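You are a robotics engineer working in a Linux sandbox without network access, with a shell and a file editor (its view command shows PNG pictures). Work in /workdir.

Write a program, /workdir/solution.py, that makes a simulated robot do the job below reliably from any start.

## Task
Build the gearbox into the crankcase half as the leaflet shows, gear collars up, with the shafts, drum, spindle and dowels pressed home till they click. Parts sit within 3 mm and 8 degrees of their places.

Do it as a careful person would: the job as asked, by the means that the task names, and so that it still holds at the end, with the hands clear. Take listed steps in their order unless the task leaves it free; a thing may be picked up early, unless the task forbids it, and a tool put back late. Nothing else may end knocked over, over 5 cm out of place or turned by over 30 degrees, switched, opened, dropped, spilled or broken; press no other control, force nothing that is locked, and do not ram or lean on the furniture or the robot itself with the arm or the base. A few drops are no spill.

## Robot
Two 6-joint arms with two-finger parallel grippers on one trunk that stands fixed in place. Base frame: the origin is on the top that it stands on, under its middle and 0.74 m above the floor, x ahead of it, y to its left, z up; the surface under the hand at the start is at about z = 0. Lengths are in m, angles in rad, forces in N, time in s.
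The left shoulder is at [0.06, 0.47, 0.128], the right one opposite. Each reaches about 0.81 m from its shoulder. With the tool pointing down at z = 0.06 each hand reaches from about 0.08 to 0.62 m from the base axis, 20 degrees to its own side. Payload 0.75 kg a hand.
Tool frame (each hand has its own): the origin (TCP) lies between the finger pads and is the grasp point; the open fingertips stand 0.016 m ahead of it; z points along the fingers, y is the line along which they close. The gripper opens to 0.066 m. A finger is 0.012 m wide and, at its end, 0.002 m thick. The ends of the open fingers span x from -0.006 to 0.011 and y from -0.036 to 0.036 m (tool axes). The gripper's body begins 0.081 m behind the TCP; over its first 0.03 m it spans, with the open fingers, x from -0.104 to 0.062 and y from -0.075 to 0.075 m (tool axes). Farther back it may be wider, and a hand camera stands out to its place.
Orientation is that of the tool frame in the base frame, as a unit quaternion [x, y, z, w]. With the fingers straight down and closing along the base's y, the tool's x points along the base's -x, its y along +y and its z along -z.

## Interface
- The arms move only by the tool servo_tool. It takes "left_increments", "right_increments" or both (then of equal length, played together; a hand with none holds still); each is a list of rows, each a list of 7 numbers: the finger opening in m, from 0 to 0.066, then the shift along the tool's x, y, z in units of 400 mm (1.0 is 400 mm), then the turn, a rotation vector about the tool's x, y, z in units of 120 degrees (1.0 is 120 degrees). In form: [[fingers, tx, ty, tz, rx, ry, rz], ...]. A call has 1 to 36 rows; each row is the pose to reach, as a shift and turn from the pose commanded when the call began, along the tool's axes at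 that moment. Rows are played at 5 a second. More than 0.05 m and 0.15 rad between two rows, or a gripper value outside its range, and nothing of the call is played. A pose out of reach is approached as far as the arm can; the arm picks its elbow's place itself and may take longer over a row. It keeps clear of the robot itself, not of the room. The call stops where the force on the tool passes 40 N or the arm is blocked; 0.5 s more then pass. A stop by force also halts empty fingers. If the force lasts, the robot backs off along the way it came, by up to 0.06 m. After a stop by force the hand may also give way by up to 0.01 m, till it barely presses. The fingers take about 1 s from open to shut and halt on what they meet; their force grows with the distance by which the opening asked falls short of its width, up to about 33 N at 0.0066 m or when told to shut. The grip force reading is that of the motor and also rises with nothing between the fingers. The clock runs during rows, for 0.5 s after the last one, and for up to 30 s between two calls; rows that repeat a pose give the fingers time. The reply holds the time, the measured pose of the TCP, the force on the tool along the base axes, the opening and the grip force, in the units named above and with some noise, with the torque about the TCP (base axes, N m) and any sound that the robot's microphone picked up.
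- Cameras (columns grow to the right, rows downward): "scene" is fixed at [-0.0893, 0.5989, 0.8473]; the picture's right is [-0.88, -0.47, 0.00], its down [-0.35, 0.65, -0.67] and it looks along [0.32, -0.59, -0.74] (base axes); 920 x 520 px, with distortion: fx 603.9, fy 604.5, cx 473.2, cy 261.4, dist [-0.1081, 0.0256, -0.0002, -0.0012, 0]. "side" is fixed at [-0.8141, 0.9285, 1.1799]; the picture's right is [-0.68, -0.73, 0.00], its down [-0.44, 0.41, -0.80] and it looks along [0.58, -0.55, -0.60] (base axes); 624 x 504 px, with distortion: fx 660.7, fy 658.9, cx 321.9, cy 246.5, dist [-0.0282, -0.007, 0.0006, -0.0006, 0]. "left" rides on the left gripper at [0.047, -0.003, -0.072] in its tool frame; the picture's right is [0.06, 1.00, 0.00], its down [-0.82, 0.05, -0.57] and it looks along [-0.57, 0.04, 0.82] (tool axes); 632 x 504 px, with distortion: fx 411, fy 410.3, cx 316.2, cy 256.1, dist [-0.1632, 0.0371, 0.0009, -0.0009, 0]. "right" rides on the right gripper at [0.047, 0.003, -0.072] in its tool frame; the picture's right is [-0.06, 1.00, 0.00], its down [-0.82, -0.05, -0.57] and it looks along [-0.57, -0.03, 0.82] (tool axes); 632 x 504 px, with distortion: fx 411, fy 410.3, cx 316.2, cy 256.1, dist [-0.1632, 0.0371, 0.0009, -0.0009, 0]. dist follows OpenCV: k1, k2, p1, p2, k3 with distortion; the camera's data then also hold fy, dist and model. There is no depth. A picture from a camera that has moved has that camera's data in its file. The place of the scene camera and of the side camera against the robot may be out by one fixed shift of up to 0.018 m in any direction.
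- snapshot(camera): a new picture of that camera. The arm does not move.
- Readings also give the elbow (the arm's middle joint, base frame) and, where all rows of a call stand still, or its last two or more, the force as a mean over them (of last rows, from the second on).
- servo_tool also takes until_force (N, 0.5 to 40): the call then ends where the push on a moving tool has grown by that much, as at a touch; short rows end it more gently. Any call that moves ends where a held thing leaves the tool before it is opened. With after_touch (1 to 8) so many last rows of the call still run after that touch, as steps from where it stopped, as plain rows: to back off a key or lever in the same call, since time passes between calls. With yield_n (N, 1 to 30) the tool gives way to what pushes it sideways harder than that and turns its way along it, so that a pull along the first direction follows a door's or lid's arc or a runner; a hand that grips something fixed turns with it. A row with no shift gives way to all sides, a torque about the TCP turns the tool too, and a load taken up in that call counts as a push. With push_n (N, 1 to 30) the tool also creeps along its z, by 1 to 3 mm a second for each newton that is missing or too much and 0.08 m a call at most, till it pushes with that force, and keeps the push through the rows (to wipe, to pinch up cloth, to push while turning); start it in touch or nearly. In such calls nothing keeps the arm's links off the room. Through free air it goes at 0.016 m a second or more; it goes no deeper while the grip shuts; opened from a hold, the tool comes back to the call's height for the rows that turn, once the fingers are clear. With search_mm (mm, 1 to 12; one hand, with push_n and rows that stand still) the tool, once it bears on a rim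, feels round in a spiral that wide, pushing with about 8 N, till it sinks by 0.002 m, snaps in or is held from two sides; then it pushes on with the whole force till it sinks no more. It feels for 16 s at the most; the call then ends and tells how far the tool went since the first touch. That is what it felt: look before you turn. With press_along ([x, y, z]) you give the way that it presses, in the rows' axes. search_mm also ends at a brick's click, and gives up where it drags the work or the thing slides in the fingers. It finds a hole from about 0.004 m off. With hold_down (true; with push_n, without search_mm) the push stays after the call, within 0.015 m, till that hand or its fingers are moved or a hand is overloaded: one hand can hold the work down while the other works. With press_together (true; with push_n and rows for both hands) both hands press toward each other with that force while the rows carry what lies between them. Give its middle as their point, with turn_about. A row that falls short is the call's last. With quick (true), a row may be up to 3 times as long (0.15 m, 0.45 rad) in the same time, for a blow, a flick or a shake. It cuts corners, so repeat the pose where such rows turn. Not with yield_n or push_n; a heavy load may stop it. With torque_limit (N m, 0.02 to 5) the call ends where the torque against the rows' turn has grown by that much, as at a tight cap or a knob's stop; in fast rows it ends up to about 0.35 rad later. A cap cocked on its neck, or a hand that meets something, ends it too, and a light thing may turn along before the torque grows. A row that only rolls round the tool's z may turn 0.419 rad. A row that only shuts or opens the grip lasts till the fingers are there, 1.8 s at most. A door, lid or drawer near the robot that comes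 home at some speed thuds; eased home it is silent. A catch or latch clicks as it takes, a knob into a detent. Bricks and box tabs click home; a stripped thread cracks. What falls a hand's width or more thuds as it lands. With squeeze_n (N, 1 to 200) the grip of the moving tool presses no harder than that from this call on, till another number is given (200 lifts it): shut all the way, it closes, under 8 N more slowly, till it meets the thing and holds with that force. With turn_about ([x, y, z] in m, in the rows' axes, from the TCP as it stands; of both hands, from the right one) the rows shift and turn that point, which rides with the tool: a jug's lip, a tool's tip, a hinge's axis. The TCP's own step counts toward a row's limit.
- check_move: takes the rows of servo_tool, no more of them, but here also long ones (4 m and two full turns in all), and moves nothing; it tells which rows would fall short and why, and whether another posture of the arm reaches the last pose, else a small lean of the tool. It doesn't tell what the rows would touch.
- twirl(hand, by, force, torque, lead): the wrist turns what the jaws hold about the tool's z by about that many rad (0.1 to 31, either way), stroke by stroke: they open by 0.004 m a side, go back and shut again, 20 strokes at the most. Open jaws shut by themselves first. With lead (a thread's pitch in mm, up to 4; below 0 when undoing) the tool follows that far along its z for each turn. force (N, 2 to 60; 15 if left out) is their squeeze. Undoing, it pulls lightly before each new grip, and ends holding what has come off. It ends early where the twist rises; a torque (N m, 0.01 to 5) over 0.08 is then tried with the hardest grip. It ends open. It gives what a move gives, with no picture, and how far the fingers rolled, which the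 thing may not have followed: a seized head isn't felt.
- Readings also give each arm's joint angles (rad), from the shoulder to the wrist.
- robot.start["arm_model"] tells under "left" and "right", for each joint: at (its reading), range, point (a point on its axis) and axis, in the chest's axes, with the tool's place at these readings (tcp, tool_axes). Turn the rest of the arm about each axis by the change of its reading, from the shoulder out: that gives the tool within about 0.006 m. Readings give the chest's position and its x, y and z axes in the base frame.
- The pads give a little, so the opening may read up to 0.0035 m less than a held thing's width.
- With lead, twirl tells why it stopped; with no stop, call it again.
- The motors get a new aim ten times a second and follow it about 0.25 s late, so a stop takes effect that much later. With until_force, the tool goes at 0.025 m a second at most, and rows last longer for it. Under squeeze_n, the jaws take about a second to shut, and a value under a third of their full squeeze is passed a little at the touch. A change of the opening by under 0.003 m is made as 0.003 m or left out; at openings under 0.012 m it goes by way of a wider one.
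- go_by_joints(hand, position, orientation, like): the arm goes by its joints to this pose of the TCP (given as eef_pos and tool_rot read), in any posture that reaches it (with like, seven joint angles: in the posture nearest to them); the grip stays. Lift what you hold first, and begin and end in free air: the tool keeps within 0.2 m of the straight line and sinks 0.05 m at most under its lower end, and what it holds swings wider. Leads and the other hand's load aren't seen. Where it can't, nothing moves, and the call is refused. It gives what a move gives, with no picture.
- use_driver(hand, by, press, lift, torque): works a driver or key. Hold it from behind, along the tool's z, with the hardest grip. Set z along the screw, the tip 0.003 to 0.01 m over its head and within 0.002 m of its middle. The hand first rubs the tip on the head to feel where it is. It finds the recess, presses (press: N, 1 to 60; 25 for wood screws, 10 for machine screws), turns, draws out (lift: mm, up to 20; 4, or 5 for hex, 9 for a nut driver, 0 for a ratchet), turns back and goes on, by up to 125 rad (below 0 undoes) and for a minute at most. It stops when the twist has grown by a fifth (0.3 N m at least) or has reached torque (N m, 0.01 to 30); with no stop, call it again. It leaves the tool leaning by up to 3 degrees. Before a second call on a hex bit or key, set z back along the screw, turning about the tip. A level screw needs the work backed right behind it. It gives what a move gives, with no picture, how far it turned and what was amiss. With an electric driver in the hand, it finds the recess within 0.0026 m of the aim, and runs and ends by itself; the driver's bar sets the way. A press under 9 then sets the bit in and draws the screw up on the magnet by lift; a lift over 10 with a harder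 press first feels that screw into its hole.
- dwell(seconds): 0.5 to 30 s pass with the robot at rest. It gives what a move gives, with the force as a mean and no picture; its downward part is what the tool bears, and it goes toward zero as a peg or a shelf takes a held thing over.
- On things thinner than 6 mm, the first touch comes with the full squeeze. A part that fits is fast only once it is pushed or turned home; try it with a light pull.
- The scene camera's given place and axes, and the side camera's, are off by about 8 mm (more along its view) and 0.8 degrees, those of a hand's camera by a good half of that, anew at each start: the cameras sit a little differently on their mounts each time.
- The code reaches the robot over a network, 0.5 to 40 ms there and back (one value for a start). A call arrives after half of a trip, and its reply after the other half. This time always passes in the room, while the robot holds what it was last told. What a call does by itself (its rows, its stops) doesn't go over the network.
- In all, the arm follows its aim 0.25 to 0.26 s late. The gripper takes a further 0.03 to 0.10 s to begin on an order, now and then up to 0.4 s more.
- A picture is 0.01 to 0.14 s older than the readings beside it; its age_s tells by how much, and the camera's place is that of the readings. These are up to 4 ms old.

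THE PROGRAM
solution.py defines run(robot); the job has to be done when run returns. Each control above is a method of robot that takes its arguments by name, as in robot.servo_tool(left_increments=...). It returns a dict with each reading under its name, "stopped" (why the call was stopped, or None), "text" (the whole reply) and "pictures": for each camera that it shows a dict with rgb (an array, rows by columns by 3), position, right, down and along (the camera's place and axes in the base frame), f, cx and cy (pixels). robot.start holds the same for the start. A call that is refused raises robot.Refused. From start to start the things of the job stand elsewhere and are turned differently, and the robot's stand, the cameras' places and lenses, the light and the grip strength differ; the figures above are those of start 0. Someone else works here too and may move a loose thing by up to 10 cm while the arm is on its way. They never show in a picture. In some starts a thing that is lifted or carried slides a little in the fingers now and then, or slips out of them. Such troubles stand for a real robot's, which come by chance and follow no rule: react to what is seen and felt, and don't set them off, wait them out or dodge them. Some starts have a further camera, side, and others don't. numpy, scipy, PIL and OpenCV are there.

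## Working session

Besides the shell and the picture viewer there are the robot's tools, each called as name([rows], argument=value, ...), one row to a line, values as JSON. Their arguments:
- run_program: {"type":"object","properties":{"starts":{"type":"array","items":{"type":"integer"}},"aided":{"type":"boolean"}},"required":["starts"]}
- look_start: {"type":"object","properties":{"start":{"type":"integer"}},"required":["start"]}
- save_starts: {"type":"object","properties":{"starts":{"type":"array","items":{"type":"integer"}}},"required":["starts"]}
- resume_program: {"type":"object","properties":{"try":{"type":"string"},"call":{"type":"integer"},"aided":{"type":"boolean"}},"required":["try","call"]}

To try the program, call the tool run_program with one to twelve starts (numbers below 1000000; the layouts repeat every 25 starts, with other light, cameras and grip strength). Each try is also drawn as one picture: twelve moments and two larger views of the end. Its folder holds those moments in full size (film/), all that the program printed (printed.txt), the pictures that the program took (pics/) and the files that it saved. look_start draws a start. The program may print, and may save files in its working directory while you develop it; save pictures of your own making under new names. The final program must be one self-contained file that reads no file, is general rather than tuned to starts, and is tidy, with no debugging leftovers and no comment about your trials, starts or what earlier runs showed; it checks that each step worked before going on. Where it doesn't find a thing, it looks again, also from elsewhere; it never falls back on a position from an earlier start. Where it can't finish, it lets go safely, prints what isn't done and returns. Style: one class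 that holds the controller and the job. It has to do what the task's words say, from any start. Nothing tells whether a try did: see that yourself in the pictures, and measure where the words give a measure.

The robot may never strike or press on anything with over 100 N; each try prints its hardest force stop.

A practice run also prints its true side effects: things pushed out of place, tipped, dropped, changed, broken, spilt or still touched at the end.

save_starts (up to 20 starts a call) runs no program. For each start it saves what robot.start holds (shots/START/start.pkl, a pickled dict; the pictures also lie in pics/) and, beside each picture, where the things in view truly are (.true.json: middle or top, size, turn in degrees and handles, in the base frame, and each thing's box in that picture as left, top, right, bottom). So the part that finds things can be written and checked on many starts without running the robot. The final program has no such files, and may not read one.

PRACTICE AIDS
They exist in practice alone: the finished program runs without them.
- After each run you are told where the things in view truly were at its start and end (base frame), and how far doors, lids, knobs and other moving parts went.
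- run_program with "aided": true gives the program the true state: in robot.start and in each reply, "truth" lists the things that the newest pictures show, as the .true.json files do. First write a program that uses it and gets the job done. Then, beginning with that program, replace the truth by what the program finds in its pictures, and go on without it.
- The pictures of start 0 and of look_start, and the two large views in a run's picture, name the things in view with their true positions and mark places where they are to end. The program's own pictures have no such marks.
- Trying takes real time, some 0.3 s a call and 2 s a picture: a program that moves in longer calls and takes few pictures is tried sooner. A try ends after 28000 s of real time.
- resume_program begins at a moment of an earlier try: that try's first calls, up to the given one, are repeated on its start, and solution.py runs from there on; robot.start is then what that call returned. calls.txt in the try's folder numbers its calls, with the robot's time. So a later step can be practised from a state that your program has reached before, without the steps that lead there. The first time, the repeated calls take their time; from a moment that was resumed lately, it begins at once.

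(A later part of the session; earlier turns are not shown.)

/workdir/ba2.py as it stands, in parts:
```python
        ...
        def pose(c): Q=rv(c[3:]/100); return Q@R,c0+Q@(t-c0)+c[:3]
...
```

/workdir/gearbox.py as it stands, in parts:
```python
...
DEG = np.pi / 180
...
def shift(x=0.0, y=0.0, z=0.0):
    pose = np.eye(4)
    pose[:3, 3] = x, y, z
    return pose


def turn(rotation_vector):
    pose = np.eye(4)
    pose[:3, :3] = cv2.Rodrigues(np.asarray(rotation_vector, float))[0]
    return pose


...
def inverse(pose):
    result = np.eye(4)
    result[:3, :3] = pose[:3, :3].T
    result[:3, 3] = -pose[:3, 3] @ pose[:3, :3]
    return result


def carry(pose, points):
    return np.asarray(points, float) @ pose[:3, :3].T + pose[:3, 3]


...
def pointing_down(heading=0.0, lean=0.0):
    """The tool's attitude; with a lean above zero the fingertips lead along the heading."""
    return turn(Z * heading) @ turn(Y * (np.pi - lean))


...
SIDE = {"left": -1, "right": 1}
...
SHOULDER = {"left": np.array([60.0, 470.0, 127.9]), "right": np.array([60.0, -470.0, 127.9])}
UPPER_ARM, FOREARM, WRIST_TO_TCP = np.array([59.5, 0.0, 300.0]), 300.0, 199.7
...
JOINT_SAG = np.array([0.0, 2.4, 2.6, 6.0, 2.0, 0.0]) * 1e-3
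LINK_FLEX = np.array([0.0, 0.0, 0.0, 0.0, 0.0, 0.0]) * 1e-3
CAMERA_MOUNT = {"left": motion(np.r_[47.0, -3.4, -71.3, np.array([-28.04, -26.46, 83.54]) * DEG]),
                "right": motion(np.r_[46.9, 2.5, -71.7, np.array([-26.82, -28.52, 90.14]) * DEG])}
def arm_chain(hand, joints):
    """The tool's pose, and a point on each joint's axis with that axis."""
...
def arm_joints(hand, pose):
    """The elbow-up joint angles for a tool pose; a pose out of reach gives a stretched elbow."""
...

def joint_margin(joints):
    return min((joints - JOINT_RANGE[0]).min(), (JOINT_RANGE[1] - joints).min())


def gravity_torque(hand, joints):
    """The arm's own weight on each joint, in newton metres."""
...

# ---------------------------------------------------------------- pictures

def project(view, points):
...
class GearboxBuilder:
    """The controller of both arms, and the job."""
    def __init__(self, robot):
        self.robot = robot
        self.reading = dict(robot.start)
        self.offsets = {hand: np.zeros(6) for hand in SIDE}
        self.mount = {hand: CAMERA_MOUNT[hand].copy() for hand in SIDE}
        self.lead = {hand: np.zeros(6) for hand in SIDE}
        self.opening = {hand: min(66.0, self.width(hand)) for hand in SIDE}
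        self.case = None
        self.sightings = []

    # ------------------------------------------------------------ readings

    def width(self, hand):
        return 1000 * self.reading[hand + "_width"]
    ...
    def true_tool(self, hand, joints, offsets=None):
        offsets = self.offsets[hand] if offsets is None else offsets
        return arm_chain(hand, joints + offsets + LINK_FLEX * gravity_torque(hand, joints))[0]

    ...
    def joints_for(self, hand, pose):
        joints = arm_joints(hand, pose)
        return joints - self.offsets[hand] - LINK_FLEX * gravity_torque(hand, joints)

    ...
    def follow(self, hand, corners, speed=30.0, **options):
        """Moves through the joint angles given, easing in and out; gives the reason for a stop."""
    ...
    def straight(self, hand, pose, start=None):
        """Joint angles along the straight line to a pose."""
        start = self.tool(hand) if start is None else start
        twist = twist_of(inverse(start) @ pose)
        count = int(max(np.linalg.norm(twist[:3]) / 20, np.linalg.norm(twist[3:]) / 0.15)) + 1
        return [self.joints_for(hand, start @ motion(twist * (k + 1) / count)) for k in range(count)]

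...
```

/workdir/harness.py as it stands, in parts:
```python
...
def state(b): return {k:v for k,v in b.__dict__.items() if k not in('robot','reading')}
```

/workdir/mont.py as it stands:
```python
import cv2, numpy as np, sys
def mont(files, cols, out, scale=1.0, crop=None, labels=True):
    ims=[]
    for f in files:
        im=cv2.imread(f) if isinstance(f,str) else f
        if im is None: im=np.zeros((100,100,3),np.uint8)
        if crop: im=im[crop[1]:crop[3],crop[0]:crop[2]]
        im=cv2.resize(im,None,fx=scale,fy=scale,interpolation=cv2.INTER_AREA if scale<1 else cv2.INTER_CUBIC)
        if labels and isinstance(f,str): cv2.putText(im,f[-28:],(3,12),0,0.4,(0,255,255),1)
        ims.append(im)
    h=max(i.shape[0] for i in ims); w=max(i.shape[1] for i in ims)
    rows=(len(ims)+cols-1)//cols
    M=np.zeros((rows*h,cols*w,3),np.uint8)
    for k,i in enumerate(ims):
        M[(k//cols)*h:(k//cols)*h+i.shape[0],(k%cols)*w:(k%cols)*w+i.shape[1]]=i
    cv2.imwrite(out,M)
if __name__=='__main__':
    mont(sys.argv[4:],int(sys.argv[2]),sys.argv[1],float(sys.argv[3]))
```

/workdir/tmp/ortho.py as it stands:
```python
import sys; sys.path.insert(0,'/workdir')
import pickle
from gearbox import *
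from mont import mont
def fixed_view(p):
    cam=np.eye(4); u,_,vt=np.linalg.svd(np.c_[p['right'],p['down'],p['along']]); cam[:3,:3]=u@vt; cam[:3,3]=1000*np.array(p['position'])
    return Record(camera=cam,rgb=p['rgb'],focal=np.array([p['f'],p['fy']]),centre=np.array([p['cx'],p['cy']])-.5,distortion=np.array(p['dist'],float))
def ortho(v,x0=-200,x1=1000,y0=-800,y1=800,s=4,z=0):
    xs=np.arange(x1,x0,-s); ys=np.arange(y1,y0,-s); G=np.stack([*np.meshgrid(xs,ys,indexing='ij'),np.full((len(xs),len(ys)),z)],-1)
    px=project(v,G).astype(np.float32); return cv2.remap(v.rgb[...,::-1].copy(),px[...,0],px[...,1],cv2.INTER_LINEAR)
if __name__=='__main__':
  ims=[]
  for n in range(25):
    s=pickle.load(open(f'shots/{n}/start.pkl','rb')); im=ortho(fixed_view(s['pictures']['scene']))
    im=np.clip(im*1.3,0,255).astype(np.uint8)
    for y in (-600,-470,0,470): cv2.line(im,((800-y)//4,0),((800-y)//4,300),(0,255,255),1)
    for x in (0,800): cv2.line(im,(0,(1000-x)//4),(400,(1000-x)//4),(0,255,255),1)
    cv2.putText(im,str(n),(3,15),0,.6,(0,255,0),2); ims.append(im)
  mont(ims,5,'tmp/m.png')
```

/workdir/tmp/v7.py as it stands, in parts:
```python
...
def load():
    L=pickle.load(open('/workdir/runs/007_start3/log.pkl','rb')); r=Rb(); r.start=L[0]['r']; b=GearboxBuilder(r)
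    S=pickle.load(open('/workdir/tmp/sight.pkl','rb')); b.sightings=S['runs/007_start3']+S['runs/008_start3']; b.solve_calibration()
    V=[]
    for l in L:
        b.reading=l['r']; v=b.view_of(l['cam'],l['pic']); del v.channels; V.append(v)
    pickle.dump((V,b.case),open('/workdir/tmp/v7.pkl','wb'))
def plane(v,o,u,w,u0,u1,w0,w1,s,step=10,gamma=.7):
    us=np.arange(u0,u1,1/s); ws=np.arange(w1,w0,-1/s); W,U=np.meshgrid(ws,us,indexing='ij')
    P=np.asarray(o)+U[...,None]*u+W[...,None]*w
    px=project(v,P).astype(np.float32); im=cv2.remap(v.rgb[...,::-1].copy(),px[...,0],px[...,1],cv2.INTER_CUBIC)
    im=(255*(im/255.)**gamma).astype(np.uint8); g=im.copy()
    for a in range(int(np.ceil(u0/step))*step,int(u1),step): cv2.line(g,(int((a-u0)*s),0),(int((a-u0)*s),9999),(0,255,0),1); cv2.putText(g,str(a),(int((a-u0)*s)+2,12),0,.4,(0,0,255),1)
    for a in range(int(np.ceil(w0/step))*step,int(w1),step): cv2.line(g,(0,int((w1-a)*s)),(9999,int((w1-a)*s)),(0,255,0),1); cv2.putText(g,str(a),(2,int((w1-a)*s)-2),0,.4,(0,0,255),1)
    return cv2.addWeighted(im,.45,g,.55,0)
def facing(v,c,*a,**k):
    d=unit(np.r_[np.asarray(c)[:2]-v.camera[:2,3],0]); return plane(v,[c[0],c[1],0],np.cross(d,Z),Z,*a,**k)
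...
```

View /workdir/tmp/m.png

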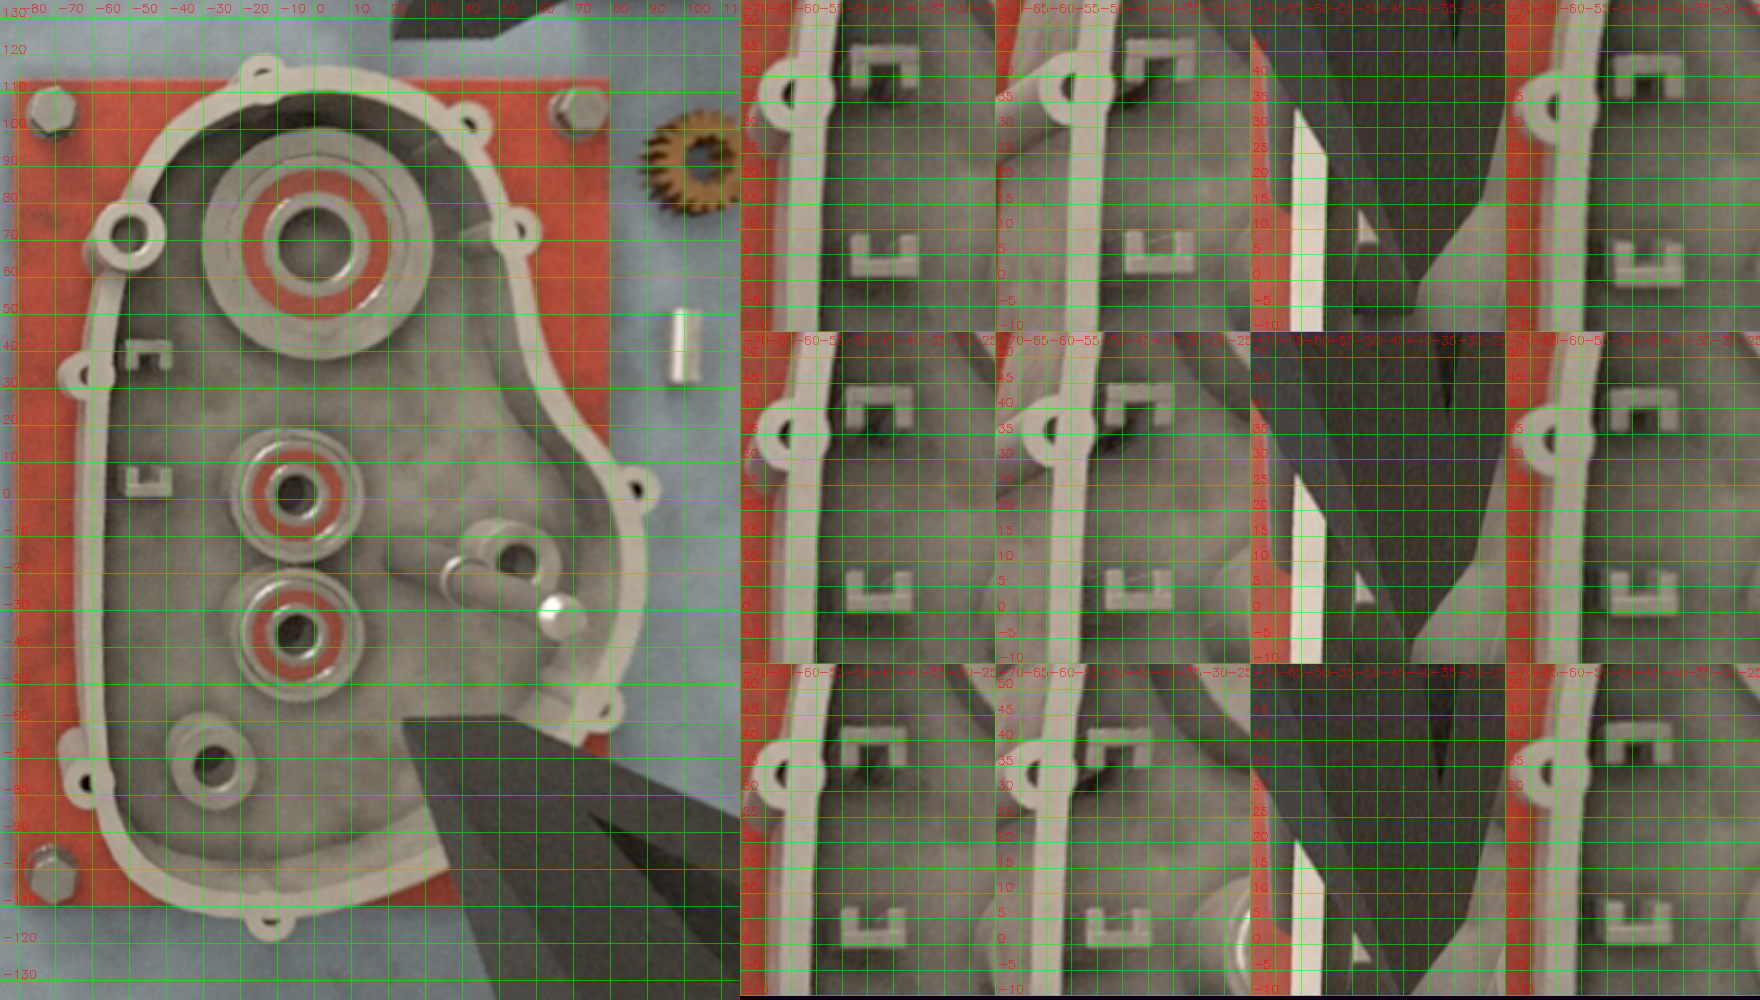

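View /workdir/tmp/m2.png

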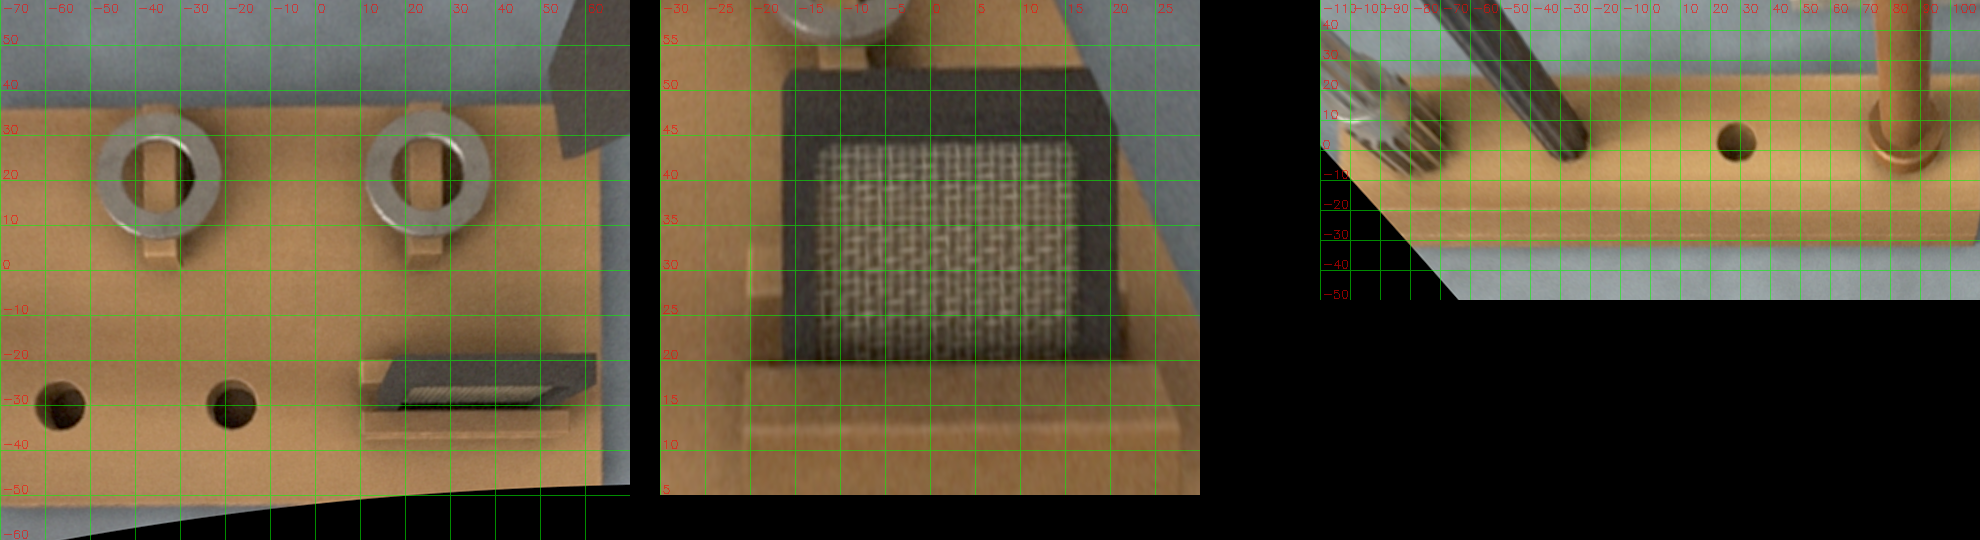

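```bash
cd /workdir; cat > tmp/a.py <<'E'
from v7 import *
from ortho import fixed_view
V,case=pickle.load(open('tmp/v7.pkl','rb')); o=case[:3,3]
s=pickle.load(open('shots/3/start.pkl','rb')); sc=fixed_view(s['pictures']['scene'])
o11=pickle.load(open('runs/011_start3/out.pkl','rb')); g=o11['views'][2]
ims=[plane(V[30],o,X,Y,150,400,-250,250,1.3,50),plane(V[0],o,X,Y,150,400,-250,250,1.3,50),plane(g,o+[0,190,0],X,Z,150,450,-50,450,1.3,50)]
def vert(v,c): return facing(v,c,-120,120,-50,450,1.3,50)
ims+=[vert(sc,(0,0)),vert(g,(60,470))]
mont(ims,5,'tmp/m.png')
E
python tmp/a.py
```

```text
(no output)
```

View /workdir/tmp/m.png

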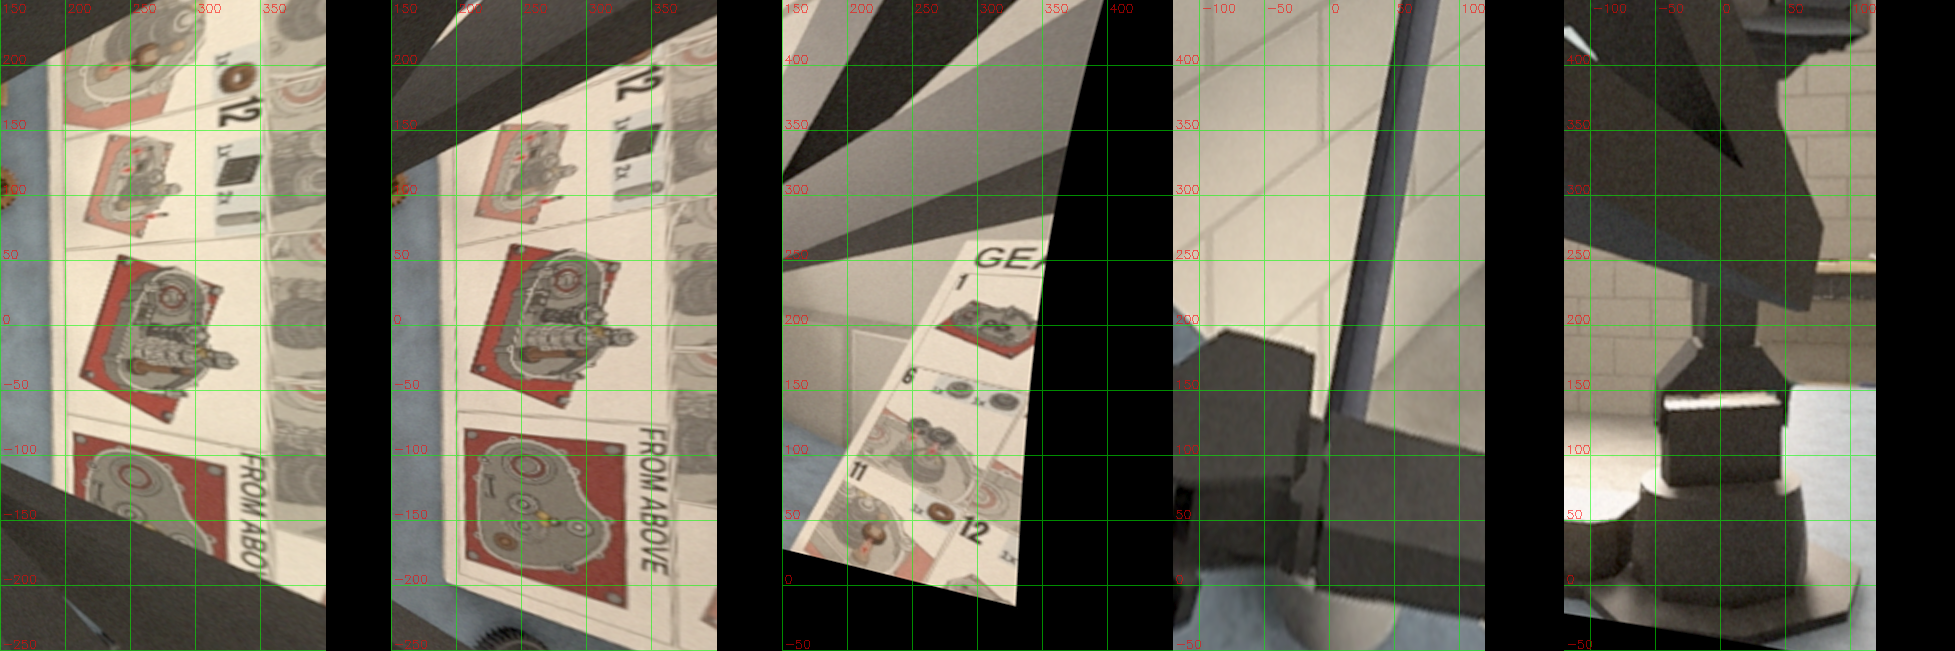

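```bash
cd /workdir; cat > tmp/a.py <<'E'
from v7 import *
from ortho import fixed_view
ims=[]
for n,c in ((0,'side'),(3,'side'),(2,'scene'),(5,'scene')):
    s=pickle.load(open(f'shots/{n}/start.pkl','rb')); v=fixed_view(s['pictures'][c]); im=v.rgb[...,::-1].copy()
    for z in range(0,700,100):
        for r in (0,50):
            p=project(v,[[r*np.cos(a),r*np.sin(a),z] for a in np.linspace(0,6.3,20)]).astype(np.int32); cv2.polylines(im,[p],True,(0,255,0),1)
    p=project(v,np.array([0,0,200.])).astype(int); x0=max(0,min(p[0]-220,im.shape[1]-440)); ims.append(im[:,x0:x0+440]); print(v.camera[:3,3])
mont(ims,4,'tmp/m.png')
E
python tmp/a.py
```

```text
[-814.1  928.5 1179.9]
[-94.2 978.3 935.8]
[-322.5  603.8 1165.7]
[530.1 675.2 674.2]
```

View /workdir/tmp/m.png

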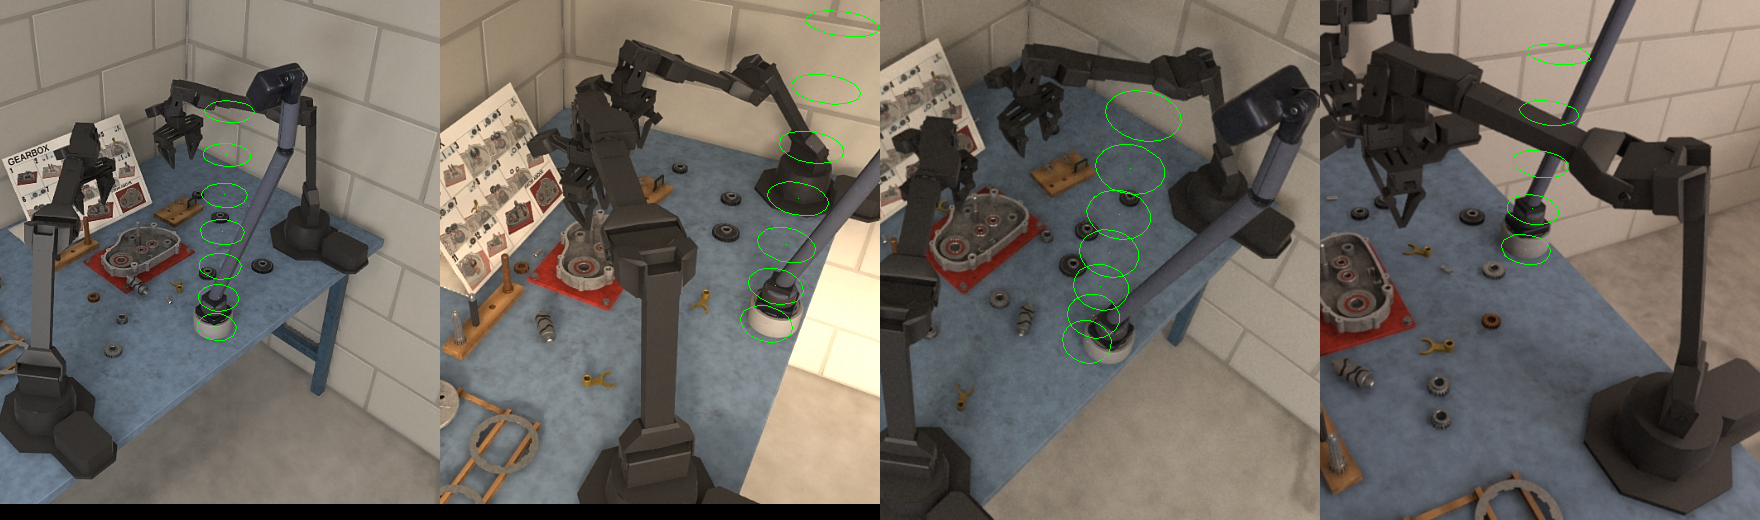

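```bash
cd /workdir
python - <<'E'
s=open('gearbox.py').read()
shapes='''# ---------------------------------------------------------------- shapes

def disc(radius, bottom, top, x=0.0, y=0.0):
    """A solid is an upright prism: centre, yaw, half length, half width, corner radius, bottom, top."""
    return x, y, 0.0, 0.0, 0.0, radius, bottom, top


def block(start, end, width, bottom, top):
    (x, y), (dx, dy) = np.add(start, end) / 2, np.subtract(end, start)
    return x, y, np.arctan2(dy, dx), np.hypot(dx, dy) / 2, width / 2, 0.0, bottom, top


def wall(corners, width, bottom, top):
    return [block(start, end, width, bottom, top) for start, end in zip(corners, corners[1:])]


def distances(solids, points):
    """The signed distance from each point to the nearest of the solids."""
    x, y, yaw, length, width, radius, bottom, top = np.asarray(solids, np.float32).T
    points = np.asarray(points, np.float32)
    dx, dy = points[..., :1] - x, points[..., 1:2] - y
    along = abs(dx * np.cos(yaw) + dy * np.sin(yaw)) - length
    across = abs(dy * np.cos(yaw) - dx * np.sin(yaw)) - width
    flat = np.hypot(np.maximum(along, 0), np.maximum(across, 0)) + np.minimum(np.maximum(along, across), 0) - radius
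    tall = np.maximum(points[..., 2:] - top, bottom - points[..., 2:])
    return (np.hypot(np.maximum(flat, 0), np.maximum(tall, 0)) + np.minimum(np.maximum(flat, tall), 0)).min(-1)


def outline(solid, spacing):
    """Points round a solid's footprint, and their outward normals."""
    x, y, yaw, length, width, radius = solid[:6]
    if radius:
        angles = np.linspace(0, 2 * np.pi, int(2 * np.pi * radius / spacing) + 4, endpoint=False)
        normals = np.c_[np.cos(angles), np.sin(angles), 0 * angles]
        return [x, y, 0] + radius * normals, normals
    corners = np.array([[1, 1, 0], [-1, 1, 0], [-1, -1, 0], [1, -1, 0]]) * [length, width, 0]
    sides = [np.linspace(a, b, int(np.linalg.norm(b - a) / spacing) + 1, endpoint=False)
             for a, b in zip(corners, np.roll(corners, -1, 0))]
    normals = np.concatenate([np.tile(normal, (len(side), 1)) for side, normal in zip(sides, (Y, -X, -Y, X))])
    return carry(shift(x, y) @ turn(Z * yaw), np.concatenate(sides)), carry(turn(Z * yaw), normals)


def skin(solids, spacing):
    """Points on the sides of the solids."""
    return np.concatenate([outline(solid, spacing)[0] + Z * height for solid in solids
                           for height in np.linspace(solid[6], solid[7], int((solid[7] - solid[6]) / spacing) + 2)])


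def finger_slice(z):
    """The finger's extent along the tool's x and, from its pad outward, along y."""
    sections = np.array([[-72, -30, 24, 8, 30], [-50, -33, 29, 7, 27], [-20, -20, 18, 3.5, 18],
                         [0, -11, 13, 1, 10], [16, -4.5, 9.5, 0, 2.5]])
    return [np.interp(z, sections[:, 0], column) for column in sections[:, 1:].T]


def finger_skin():
    slices = []
    for z in (16, 13, 10, 6, 2, -2, -7, -12, -18, -25, -32, -40, -48, -56, -64, -72):
        back, front, inner, outer = finger_slice(z)
        middle = (inner + outer) / 2
        slices.append(outline(block((back, middle), (front, middle), outer - inner, z, z), 4.5 - z / 16)[0] + Z * z)
    return np.concatenate(slices)


FINGER = finger_skin()
FINGER_FACE = np.array([[x, 0, z] for z in np.arange(-24, 16.1, 1.0) for x in np.linspace(*finger_slice(z)[:2], 12)])
HAND_BODY = np.concatenate([
    skin([block((-38, 0), (30, 0), 158, -108, -71), block((20, 0), (64, 0), 26, -125, -68),
          block((-122, 0), (-45, 0), 58, -150, -87), block((-18, 0), (10, 0), 130, -72, -71),
          block((-100, 0), (-65, 0), 20, -88, -87)], 13),
    skin([block((-52, 0), (32, 0), 76, -235, -110)], 24)])


def hand_skin(opening):
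    finger = FINGER + Y * opening / 2
    return np.concatenate([finger, finger * [1, -1, 1], HAND_BODY])


def pinch_pose(x, y, low, high, attitude):
    """The tool pose whose pads reach down to `low` and, up to `high`, are centred on the place."""
    face = carry(attitude, FINGER_FACE)
    lowest = face[:, 2].min()
    centre = face[face[:, 2] <= lowest + high - low].mean(0)
    return shift(x - centre[0], y - centre[1], low - lowest) @ attitude


# ---------------------------------------------------------------- the parts

def model(kind, solids, bore=0.0, **more):
    """A part as it stands when built in, with its origin on its axis at its foot."""
    return Record(kind=kind, solids=np.array(solids), skin=skin(solids, 6), bore=bore,
                  height=max(solid[7] for solid in solids), radius=max(solid[5] for solid in solids), **more)


def gear(diameter, collar, height, colour):
    return model("gear", [disc(diameter / 2, 0, 10), disc(collar / 2, 10, height)], 7.5, colour=colour)


PRONG = [(47, 14.7), (39, 14.7), (30.5, 11), (25.5, 3)]
MODELS = {
    "mainshaft": model("shaft", [disc(5, 0, 10), disc(10, 10, 26), disc(7.5, 26, 79), disc(6.7, 79, 88)], colour="grey"),
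    "countershaft": model("shaft", [disc(5, 0, 10), disc(7.5, 10, 79), disc(6.7, 79, 88)], colour="dark"),
    "kick spindle": model("shaft", [disc(5, 0, 10), disc(11, 10, 13), disc(7.4, 13, 103)], colour="brown"),
    "largest countershaft gear": gear(58, 24, 16, "dark"),
    "large countershaft gear": gear(52, 24, 16, "dark"),
    "small countershaft gear": gear(46, 24, 16, "dark"),
    "smallest countershaft gear": gear(37, 24, 13, "dark"),
    "small mainshaft gear": gear(26, 21, 16, "grey"),
    "medium mainshaft gear": gear(32, 23, 16, "grey"),
    "large mainshaft gear": gear(42, 23, 13, "grey"),
    "kick pinion": model("gear", [disc(14.5, 0, 10)], 7.5, colour="brown"),
    "shift fork": model("fork", [disc(8, 0, 16), block((5, 0), (27, 0), 11.5, 0, 4), *wall(PRONG, 4.3, 0, 4),
                                 *wall(np.multiply(PRONG, [1, -1]), 4.3, 0, 4)], 5.3, colour="yellow"),
    "thrust washer": model("washer", [disc(13, 0, 2)], 7.7, colour="grey"),
    "shift drum": model("drum", [disc(5, 0, 10), disc(15, 10, 70), disc(5.5, 70, 80)], colour="grey"),
    "oil strainer": model("strainer", [block((-18, 0), (18, 0), 5, 0, 34)], colour="dark"),
    "case dowel": model("dowel", [disc(5, 0, 20)], 3.5, colour="grey")}

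MAIN, COUNTER, RAIL, SPINDLE = (0, 0), (0, -40), (35.5, -20), (-23.7, -77.9)
# The leaflet's steps: the part, its seat in the case (place, height, yaw) and the height where it enters.
STEPS = (
    ("mainshaft", MAIN, 30, 0, 40), ("countershaft", COUNTER, 30, 0, 40),
    ("largest countershaft gear", COUNTER, 40, 0, 119),
    ("small mainshaft gear", MAIN, 56, 0, 119), ("large countershaft gear", COUNTER, 56, 0, 119),
    ("shift fork", RAIL, 66, -150.6, 106),
    ("medium mainshaft gear", MAIN, 72, 0, 119), ("small countershaft gear", COUNTER, 72, 0, 119),
    ("shift fork", RAIL, 82, 150.6, 106),
    ("large mainshaft gear", MAIN, 88, 0, 119), ("smallest countershaft gear", COUNTER, 88, 0, 119),
    ("thrust washer", MAIN, 101, 0, 119), ("thrust washer", COUNTER, 101, 0, 119),
    ("kick spindle", SPINDLE, 30, 0, 40), ("shift drum", (63, -20), 30, 0, 40),
    ("kick pinion", SPINDLE, 43, 0, 133), ("oil strainer", (-43.2, 22), 22, 90, 44),
    ("case dowel", (-50, 72), 45, 0, 55), ("case dowel", (52, -94), 45, 0, 55))

RIM = [(-59, -75), (-60, 0), (-56, 50), (-47, 85), (-30, 106), (0, 114), (30, 108), (48, 90), (55, 60), (63, 30),
       (82, 5), (87, -20), (81, -55), (62, -86), (35, -100), (-10, -111), (-40, -104), (-54, -92), (-59, -75)]
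CASE = [block((-80, -2.5), (110, -2.5), 265, 0, 8), block((-55, -5), (50, -5), 190, 0, 22), *wall(RIM, 9, 0, 54),
        disc(19.5, 0, 40, *MAIN), disc(19.5, 0, 40, *COUNTER), disc(33.5, 0, 39, 6, 72), disc(12, 0, 40, *SPINDLE),
        disc(12, 0, 40, 63, -20), disc(10, 0, 55, -50, 72), disc(10, 0, 55, 52, -94),
        disc(6.5, 0, 66, *RAIL), disc(5, 0, 106, *RAIL),
        block((-43.2, 0), (-43.2, 8), 13, 0, 44), block((-43.2, 36), (-43.2, 44), 13, 0, 44),
        *(disc(7, 0, 54, *lug) for lug in ((-62, 33), (-62, -77), (-12, -113), (75, -58), (87, 2), (55, 72), (42, 101), (-14, 114))),
        *(disc(8, 0, 15, x, y) for x in (-68, 98) for y in (-123, 118))]
ROBOT = [disc(54, 0, 65), disc(42, 0, 130), disc(28, 0, 260, -20),
         *(disc(radius, 0, top, *SHOULDER[hand][:2]) for hand in SIDE for radius, top in ((108, 16), (72, 90), (64, 200)))]
SHAFT_RACK = [block((-103, 0), (110, 0), 46, 0, 16)]
WASHER_RACK = [block((-72, -7), (64, -7), 90, 0, 16), block((-33, 4), (-33, 36), 7, 0, 24),
               block((23, 4), (23, 36), 7, 0, 24), block((10, -28), (56, -28), 18, 0, 24)]


# ---------------------------------------------------------------- pictures
'''
s=s.replace('# ---------------------------------------------------------------- pictures\n',shapes,1)
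s=s.replace('''LINK_FLEX = np.array([0.0, 0.0, 0.0, 0.0, 0.0, 0.0]) * 1e-3
''','''JOINT_STIFFNESS = np.array([70.0, 200.0, 220.0, 45.0, 75.0, 24.0])
''')
s=s.replace('''        return arm_chain(hand, joints + offsets + LINK_FLEX * gravity_torque(hand, joints))[0]''','''        return arm_chain(hand, joints + offsets)[0]''')
s=s.replace('''        joints = arm_joints(hand, pose)
        return joints - self.offsets[hand] - LINK_FLEX * gravity_torque(hand, joints)''','''        return arm_joints(hand, pose) - self.offsets[hand]''')
s=s.replace('''def joint_margin(joints):''','''def within_reach(hand, pose):
    """The pose, drawn toward the shoulder at its own height if it lies too far out."""
    wrist = pose[:3, 3] - WRIST_TO_TCP * pose[:3, 2] - SHOULDER[hand]
    spread = np.hypot(wrist[0], wrist[1])
    excess = max(0.0, 1 - np.sqrt(max(598 ** 2 - wrist[2] ** 2, 1.0)) / spread)
    return shift(*(-excess * wrist[:2])) @ pose


def joint_margin(joints):''')
s=s.replace('''        self.sightings = []
''','''        self.sightings = []
        self.fixtures = [Record(pose=np.eye(4), solids=ROBOT)]
        self.parts = []
        self.held = None
''',1)
s+='''
    # ------------------------------------------------------------ planning

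    def gaps(self, points, leave_out=None):
        """The distance from the points to the table and to each thing near them."""
        gaps = [points[:, 2].min()]
        low, high = points.min(0), points.max(0)
        for thing in self.fixtures + self.parts:
            if thing is leave_out or thing is self.held or thing.pose is None:
                continue
            solids = np.asarray(thing.solids)
            centres = carry(thing.pose, np.c_[solids[:, :2], solids[:, 6:].mean(1)])
            extents = np.linalg.norm(np.c_[solids[:, 3:5] + solids[:, 5:6], (solids[:, 7] - solids[:, 6]) / 2], axis=1)
            near = np.linalg.norm(np.clip(centres, low, high) - centres, axis=1) < extents + 20
            if near.any():
                close = (abs(points - centres[near].mean(0)) < np.ptp(centres[near], axis=0) + extents[near].max() + 20).all(1)
                if close.any():
                    gaps.append(distances(solids[near], carry(inverse(thing.pose), points[close])).min())
        return np.array(gaps)

    def stance_cost(self, hand, pose, opening, rise, part=None):
        """How awkward it is to bring the hand straight down to a pose from `rise` above; inf if it can't."""
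        joints, raised = self.joints_for(hand, pose), self.joints_for(hand, shift(z=rise) @ pose)
        margin = min(joint_margin(joints), joint_margin(raised))
        if margin < 0.04 or abs(joints - raised).max() > 1.0:
            return np.inf
        points = carry(pose, hand_skin(opening))
        floor = points[-len(HAND_BODY):, 2].min()
        if floor < 2 or points[:, 2].min() < 0.5:
            return np.inf
        gaps = np.r_[floor, self.gaps(points, part)[1:]]
        if gaps.min() < 0.4:
            return np.inf
        return ((4 / gaps) ** 1.5).sum() + 0.15 / margin + 1.5 * np.arccos(min(1.0, -pose[2, 2])) ** 2 + 0.1 * joints[3] ** 2

    def holds(self, part):
        """Ways to take a part where it is: tool poses, each with the width between the pads."""
        shape, origin, axis = part.model, part.pose[:3, 3], part.pose[:3, 2]
        headings, leans = np.arange(0, 360, 10) * DEG, np.arange(-50, 51, 10) * DEG
        if abs(axis[2]) < 0.7:
            headings = np.arctan2(axis[1], axis[0]) + np.array([0, np.pi])
            leans = np.arange(-70, 71, 5) * DEG
            along, radius = {"drum": (52, 15), "dowel": (14, 5)}.get(shape.kind, (shape.height - 24, 7.5))
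            x, y, z = origin + along * axis
            reach = min(9.0, z - 1.3)
            sites = [(x, y, z - reach, z + reach, 2 * radius)]
        else:
            if shape.kind == "strainer":
                headings = np.arctan2(part.pose[1, 0], part.pose[0, 0]) + np.array([0, np.pi])
            low, high, width = {"gear": (1.5, 10, 2 * shape.radius), "fork": (5.5, 16, 16), "washer": (-2.5, 4.5, 26),
                                "strainer": (24, 34, 5), "shaft": (shape.height - 28, shape.height - 9, 15)}[shape.kind]
            x, y, z = origin + axis * (low + high) / 2
            sites = [(x, y, z - (high - low) / 2, z + (high - low) / 2, width)]
        return [(pinch_pose(*site[:4], pointing_down(heading, lean)), site[4])
                for site in sites for lean in leans for heading in headings]

    def twins(self, part):
        """Turns that leave a part looking the same."""
        count = {"fork": 1, "strainer": 2}.get(part.model.kind, 36)
        return [turn(Z * 2 * np.pi * k / count) for k in range(count)]

    def best_release(self, hand, part, grip, width, goal, rise, known):
        """The cheapest pose of the part at its goal when the tool holds it at `grip`, with the cost."""
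        options = []
        for twin in self.twins(part):
            for drop in (0, 4) if part.model.kind == "washer" else (0,):
                tool = shift(z=drop) @ goal @ twin @ grip
                key = hand, *np.round(tool[:3].ravel() * np.tile([20, 20, 20, 0.5], 3)).astype(int)
                if key not in known:
                    known[key] = self.stance_cost(hand, tool, min(66, width + 7), rise, part)
                options.append((known[key], shift(z=drop) @ goal @ twin))
        return min(options, key=lambda option: option[0])

    def plan(self, part, goal, rise, hands=tuple(SIDE)):
        """The cheapest way to take a part and bring it straight down to its goal, or None."""
        known, plans = {}, []
        for hand in hands:
            for tool, width in self.holds(part):
                if joint_margin(self.joints_for(hand, tool)) < 0.04:
                    continue
                grip, opening = inverse(part.pose) @ tool, min(66, width + 14)
                cost, _ = self.best_release(hand, part, grip, width, goal, rise, known)
                if cost < min((plan.cost for plan in plans), default=np.inf):
                    cost += self.stance_cost(hand, tool, opening, 40, part)
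                    plans.append(Record(cost=cost, hand=hand, grip=grip, width=width, opening=opening))
        best = min(plans, key=lambda plan: plan.cost, default=None)
        return best if best and best.cost < np.inf else None

    def route(self, hand, goal):
        """Joint angles up from where the hand is, across at the lowest safe height, and down to the goal."""
        start, points = self.tool(hand), hand_skin(self.width(hand))[::2]
        if self.held is not None and self.held.hand == hand:
            points = np.r_[points, carry(inverse(self.held.grip), self.held.model.skin)]

        def level(pose, height):
            return within_reach(hand, shift(z=height - pose[2, 3]) @ pose)

        routes = []
        for height in np.arange(max(start[2, 3], goal[2, 3]), 345, 20):
            first, last = self.joints_for(hand, level(start, height)), self.joints_for(hand, level(goal, height))
            count = int(abs((last - first) * [40, 25, 20, 8, 12, 8]).max()) + 2
            across = [level(self.true_tool(hand, joints), height) for joints in np.linspace(first, last, count)]
            path = [self.joints_for(hand, pose) for pose in
                    [level(start, z) for z in np.arange(start[2, 3], height, 20)[1:]] + across
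                    + [level(goal, z) for z in np.arange(goal[2, 3], height, 20)[::-1]]]
            if min(map(joint_margin, path)) < 0 or abs(np.diff(path, axis=0)).max() > 1.0:
                continue
            room = min(self.gaps(carry(pose, points)).min() for pose in across)
            routes.append((min(room, 14), -height, path))
            if room >= 14:
                break
        if not routes:
            return [self.joints_for(hand, goal)]
        return max(routes, key=lambda route: route[:2])[2]

    def travel(self, hand, goal):
        return self.follow(hand, self.route(hand, goal))

    def park(self, hand):
        self.travel(hand, shift(280, -400 * SIDE[hand], 250) @ pointing_down(15 * DEG * SIDE[hand]))

    def glide(self, hand, pose, speed=8.0, **options):
        return self.follow(hand, self.straight(hand, pose), speed, **options)
'''
open('gearbox.py','w').write(s)
E
cat > truthworld.py <<'E'
"""Dev only: world from the true state."""
from gearbox import *
import json,glob,pickle
def part_pose(t):
    m=MODELS[t['name']]; c=1000*np.array(t['centre']); yaw=t['yaw']*DEG
    if t['name']=='shift fork': return shift(*c)@turn(Z*yaw)@shift(-19.5,0,-8)
    if t['tilt']>45:
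        T=shift(*c)@turn(Z*yaw)@turn(Y*t['tilt']*DEG)@shift(z=-m.height/2); return T
    return shift(*c)@turn(Z*(yaw if t['name']=='oil strainer' else 0))@shift(z=-m.height/2-(.5 if m.kind=='shaft' else 0))
def furnish(b,truth):
    b.parts=[Record(name=t['name'],model=MODELS[t['name']],solids=MODELS[t['name']].solids,pose=part_pose(t),seated=False) for t in truth if t['name'] in MODELS]
    P={}
    for p in b.parts: P.setdefault(p.name,p)
    T={t['name']:t for t in truth}
    b.fixtures=b.fixtures[:1]+[Record(pose=b.case,solids=CASE),Record(pose=b.case@shift(180,18,0)@turn(Y*25*DEG),solids=[block((0,0),(250,0),450,0,320)]),
      Record(pose=b.case,solids=[block((-600,-760),(600,-760),400,0,900),block((600,-800),(600,800),400,0,900)])]
    if 'mainshaft' in T:
        t=T['mainshaft']; R=shift(*(1000*np.array(t['centre'][:2])))@turn(Z*t['yaw']*DEG)@shift(77); b.fixtures.append(Record(pose=R,solids=SHAFT_RACK))
        if 'kick spindle' not in P: b.parts.append(Record(name='kick spindle',model=MODELS['kick spindle'],solids=MODELS['kick spindle'].solids,pose=shift(*carry(R,[83,0,6])),seated=False))
    if 'oil strainer' in T:
        t=T['oil strainer']; b.fixtures.append(Record(pose=shift(*(1000*np.array(t['centre'][:2])))@turn(Z*t['yaw']*DEG)@shift(-33,28),solids=WASHER_RACK))
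def seat(b,step): return b.case@shift(*step[1],step[2])@turn(Z*step[3]*DEG)
def layout_truth(n):
    best={}
    for f in glob.glob(f'/workdir/shots/{n}/pics/*.true.json'):
        for t in json.load(open(f))['things']: best[(t['name'],tuple(t['centre']))]=t
    return list(best.values())
E
cat > tmp/a.py <<'E'
import sys; sys.path.insert(0,'/workdir')
from truthworld import *
import time
np.set_printoptions(precision=1,suppress=True,linewidth=170)
class Rb: pass
r=Rb(); r.start=pickle.load(open('shots/3/start.pkl','rb')); b=GearboxBuilder(r); b.case=shift(374.2,-1.2)
tr=layout_truth(3)+[dict(name='case dowel',centre=[.514,.045,.005],yaw=90,tilt=90),dict(name='case dowel',centre=[.62,-.36,.005],yaw=80,tilt=90)]
furnish(b,tr)
def hl(T):
    h=np.arctan2(-T[0,1],T[1,1]); return round(h/DEG),round(np.arctan2(T[0,2]*np.cos(h)+T[1,2]*np.sin(h),-T[2,2])/DEG)
for st in STEPS:
    t=time.time(); p=next(p for p in b.parts if p.name==st[0] and not p.seated); goal=seat(b,st); rise=max(st[4]+8,112)-st[2]
    pl=b.plan(p,goal,rise)
    if pl:
        c,g=b.best_release(pl.hand,p,pl.grip,pl.width,goal,rise,{})
        print(st[0],pl.hand,'cost %.1f (place %.1f)'%(pl.cost,c),'pick',hl(p.pose@pl.grip),'place',hl(g@pl.grip),'%.1fs'%(time.time()-t))
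    else: print(st[0],None,'%.1fs'%(time.time()-t))
    p.pose=goal; p.seated=True
E
python tmp/a.py
```

```text
mainshaft left cost 0.9 (place 0.6) pick (90, -10) place (150, -10) 1.0s
countershaft left cost 1.5 (place 1.1) pick (-80, 20) place (-70, 20) 0.8s
largest countershaft gear right cost 1.1 (place 0.8) pick (180, 10) place (70, 10) 1.7s
small mainshaft gear left cost 1.8 (place 1.3) pick (-30, 20) place (-70, 20) 1.0s
large countershaft gear right cost 2.0 (place 1.4) pick (-120, -20) place (-100, -20) 1.1s
shift fork left cost 4.0 (place 2.9) pick (-110, 40) place (-121, 40) 0.4s
medium mainshaft gear left cost 2.0 (place 1.5) pick (0, 20) place (-70, 20) 2.0s
small countershaft gear right cost 2.0 (place 1.6) pick (170, 10) place (70, 10) 1.5s
shift fork right cost 3.1 (place 2.6) pick (0, 10) place (58, 10) 0.8s
large mainshaft gear left cost 1.9 (place 1.6) pick (50, 10) place (-70, 10) 1.4s
smallest countershaft gear right cost 2.2 (place 1.9) pick (130, 10) place (70, 10) 1.4s
thrust washer right cost 3.3 (place 2.4) pick (40, -10) place (-90, -10) 2.2s
thrust washer right cost 3.2 (place 2.3) pick (-10, -10) place (-90, -10) 2.7s
kick spindle left cost 2.1 (place 1.4) pick (20, 30) place (-90, 30) 0.7s
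shift drum None 1.0s
kick pinion None 0.9s
oil strainer None 0.1s
case dowel None 1.4s
case dowel None 0.3s
```

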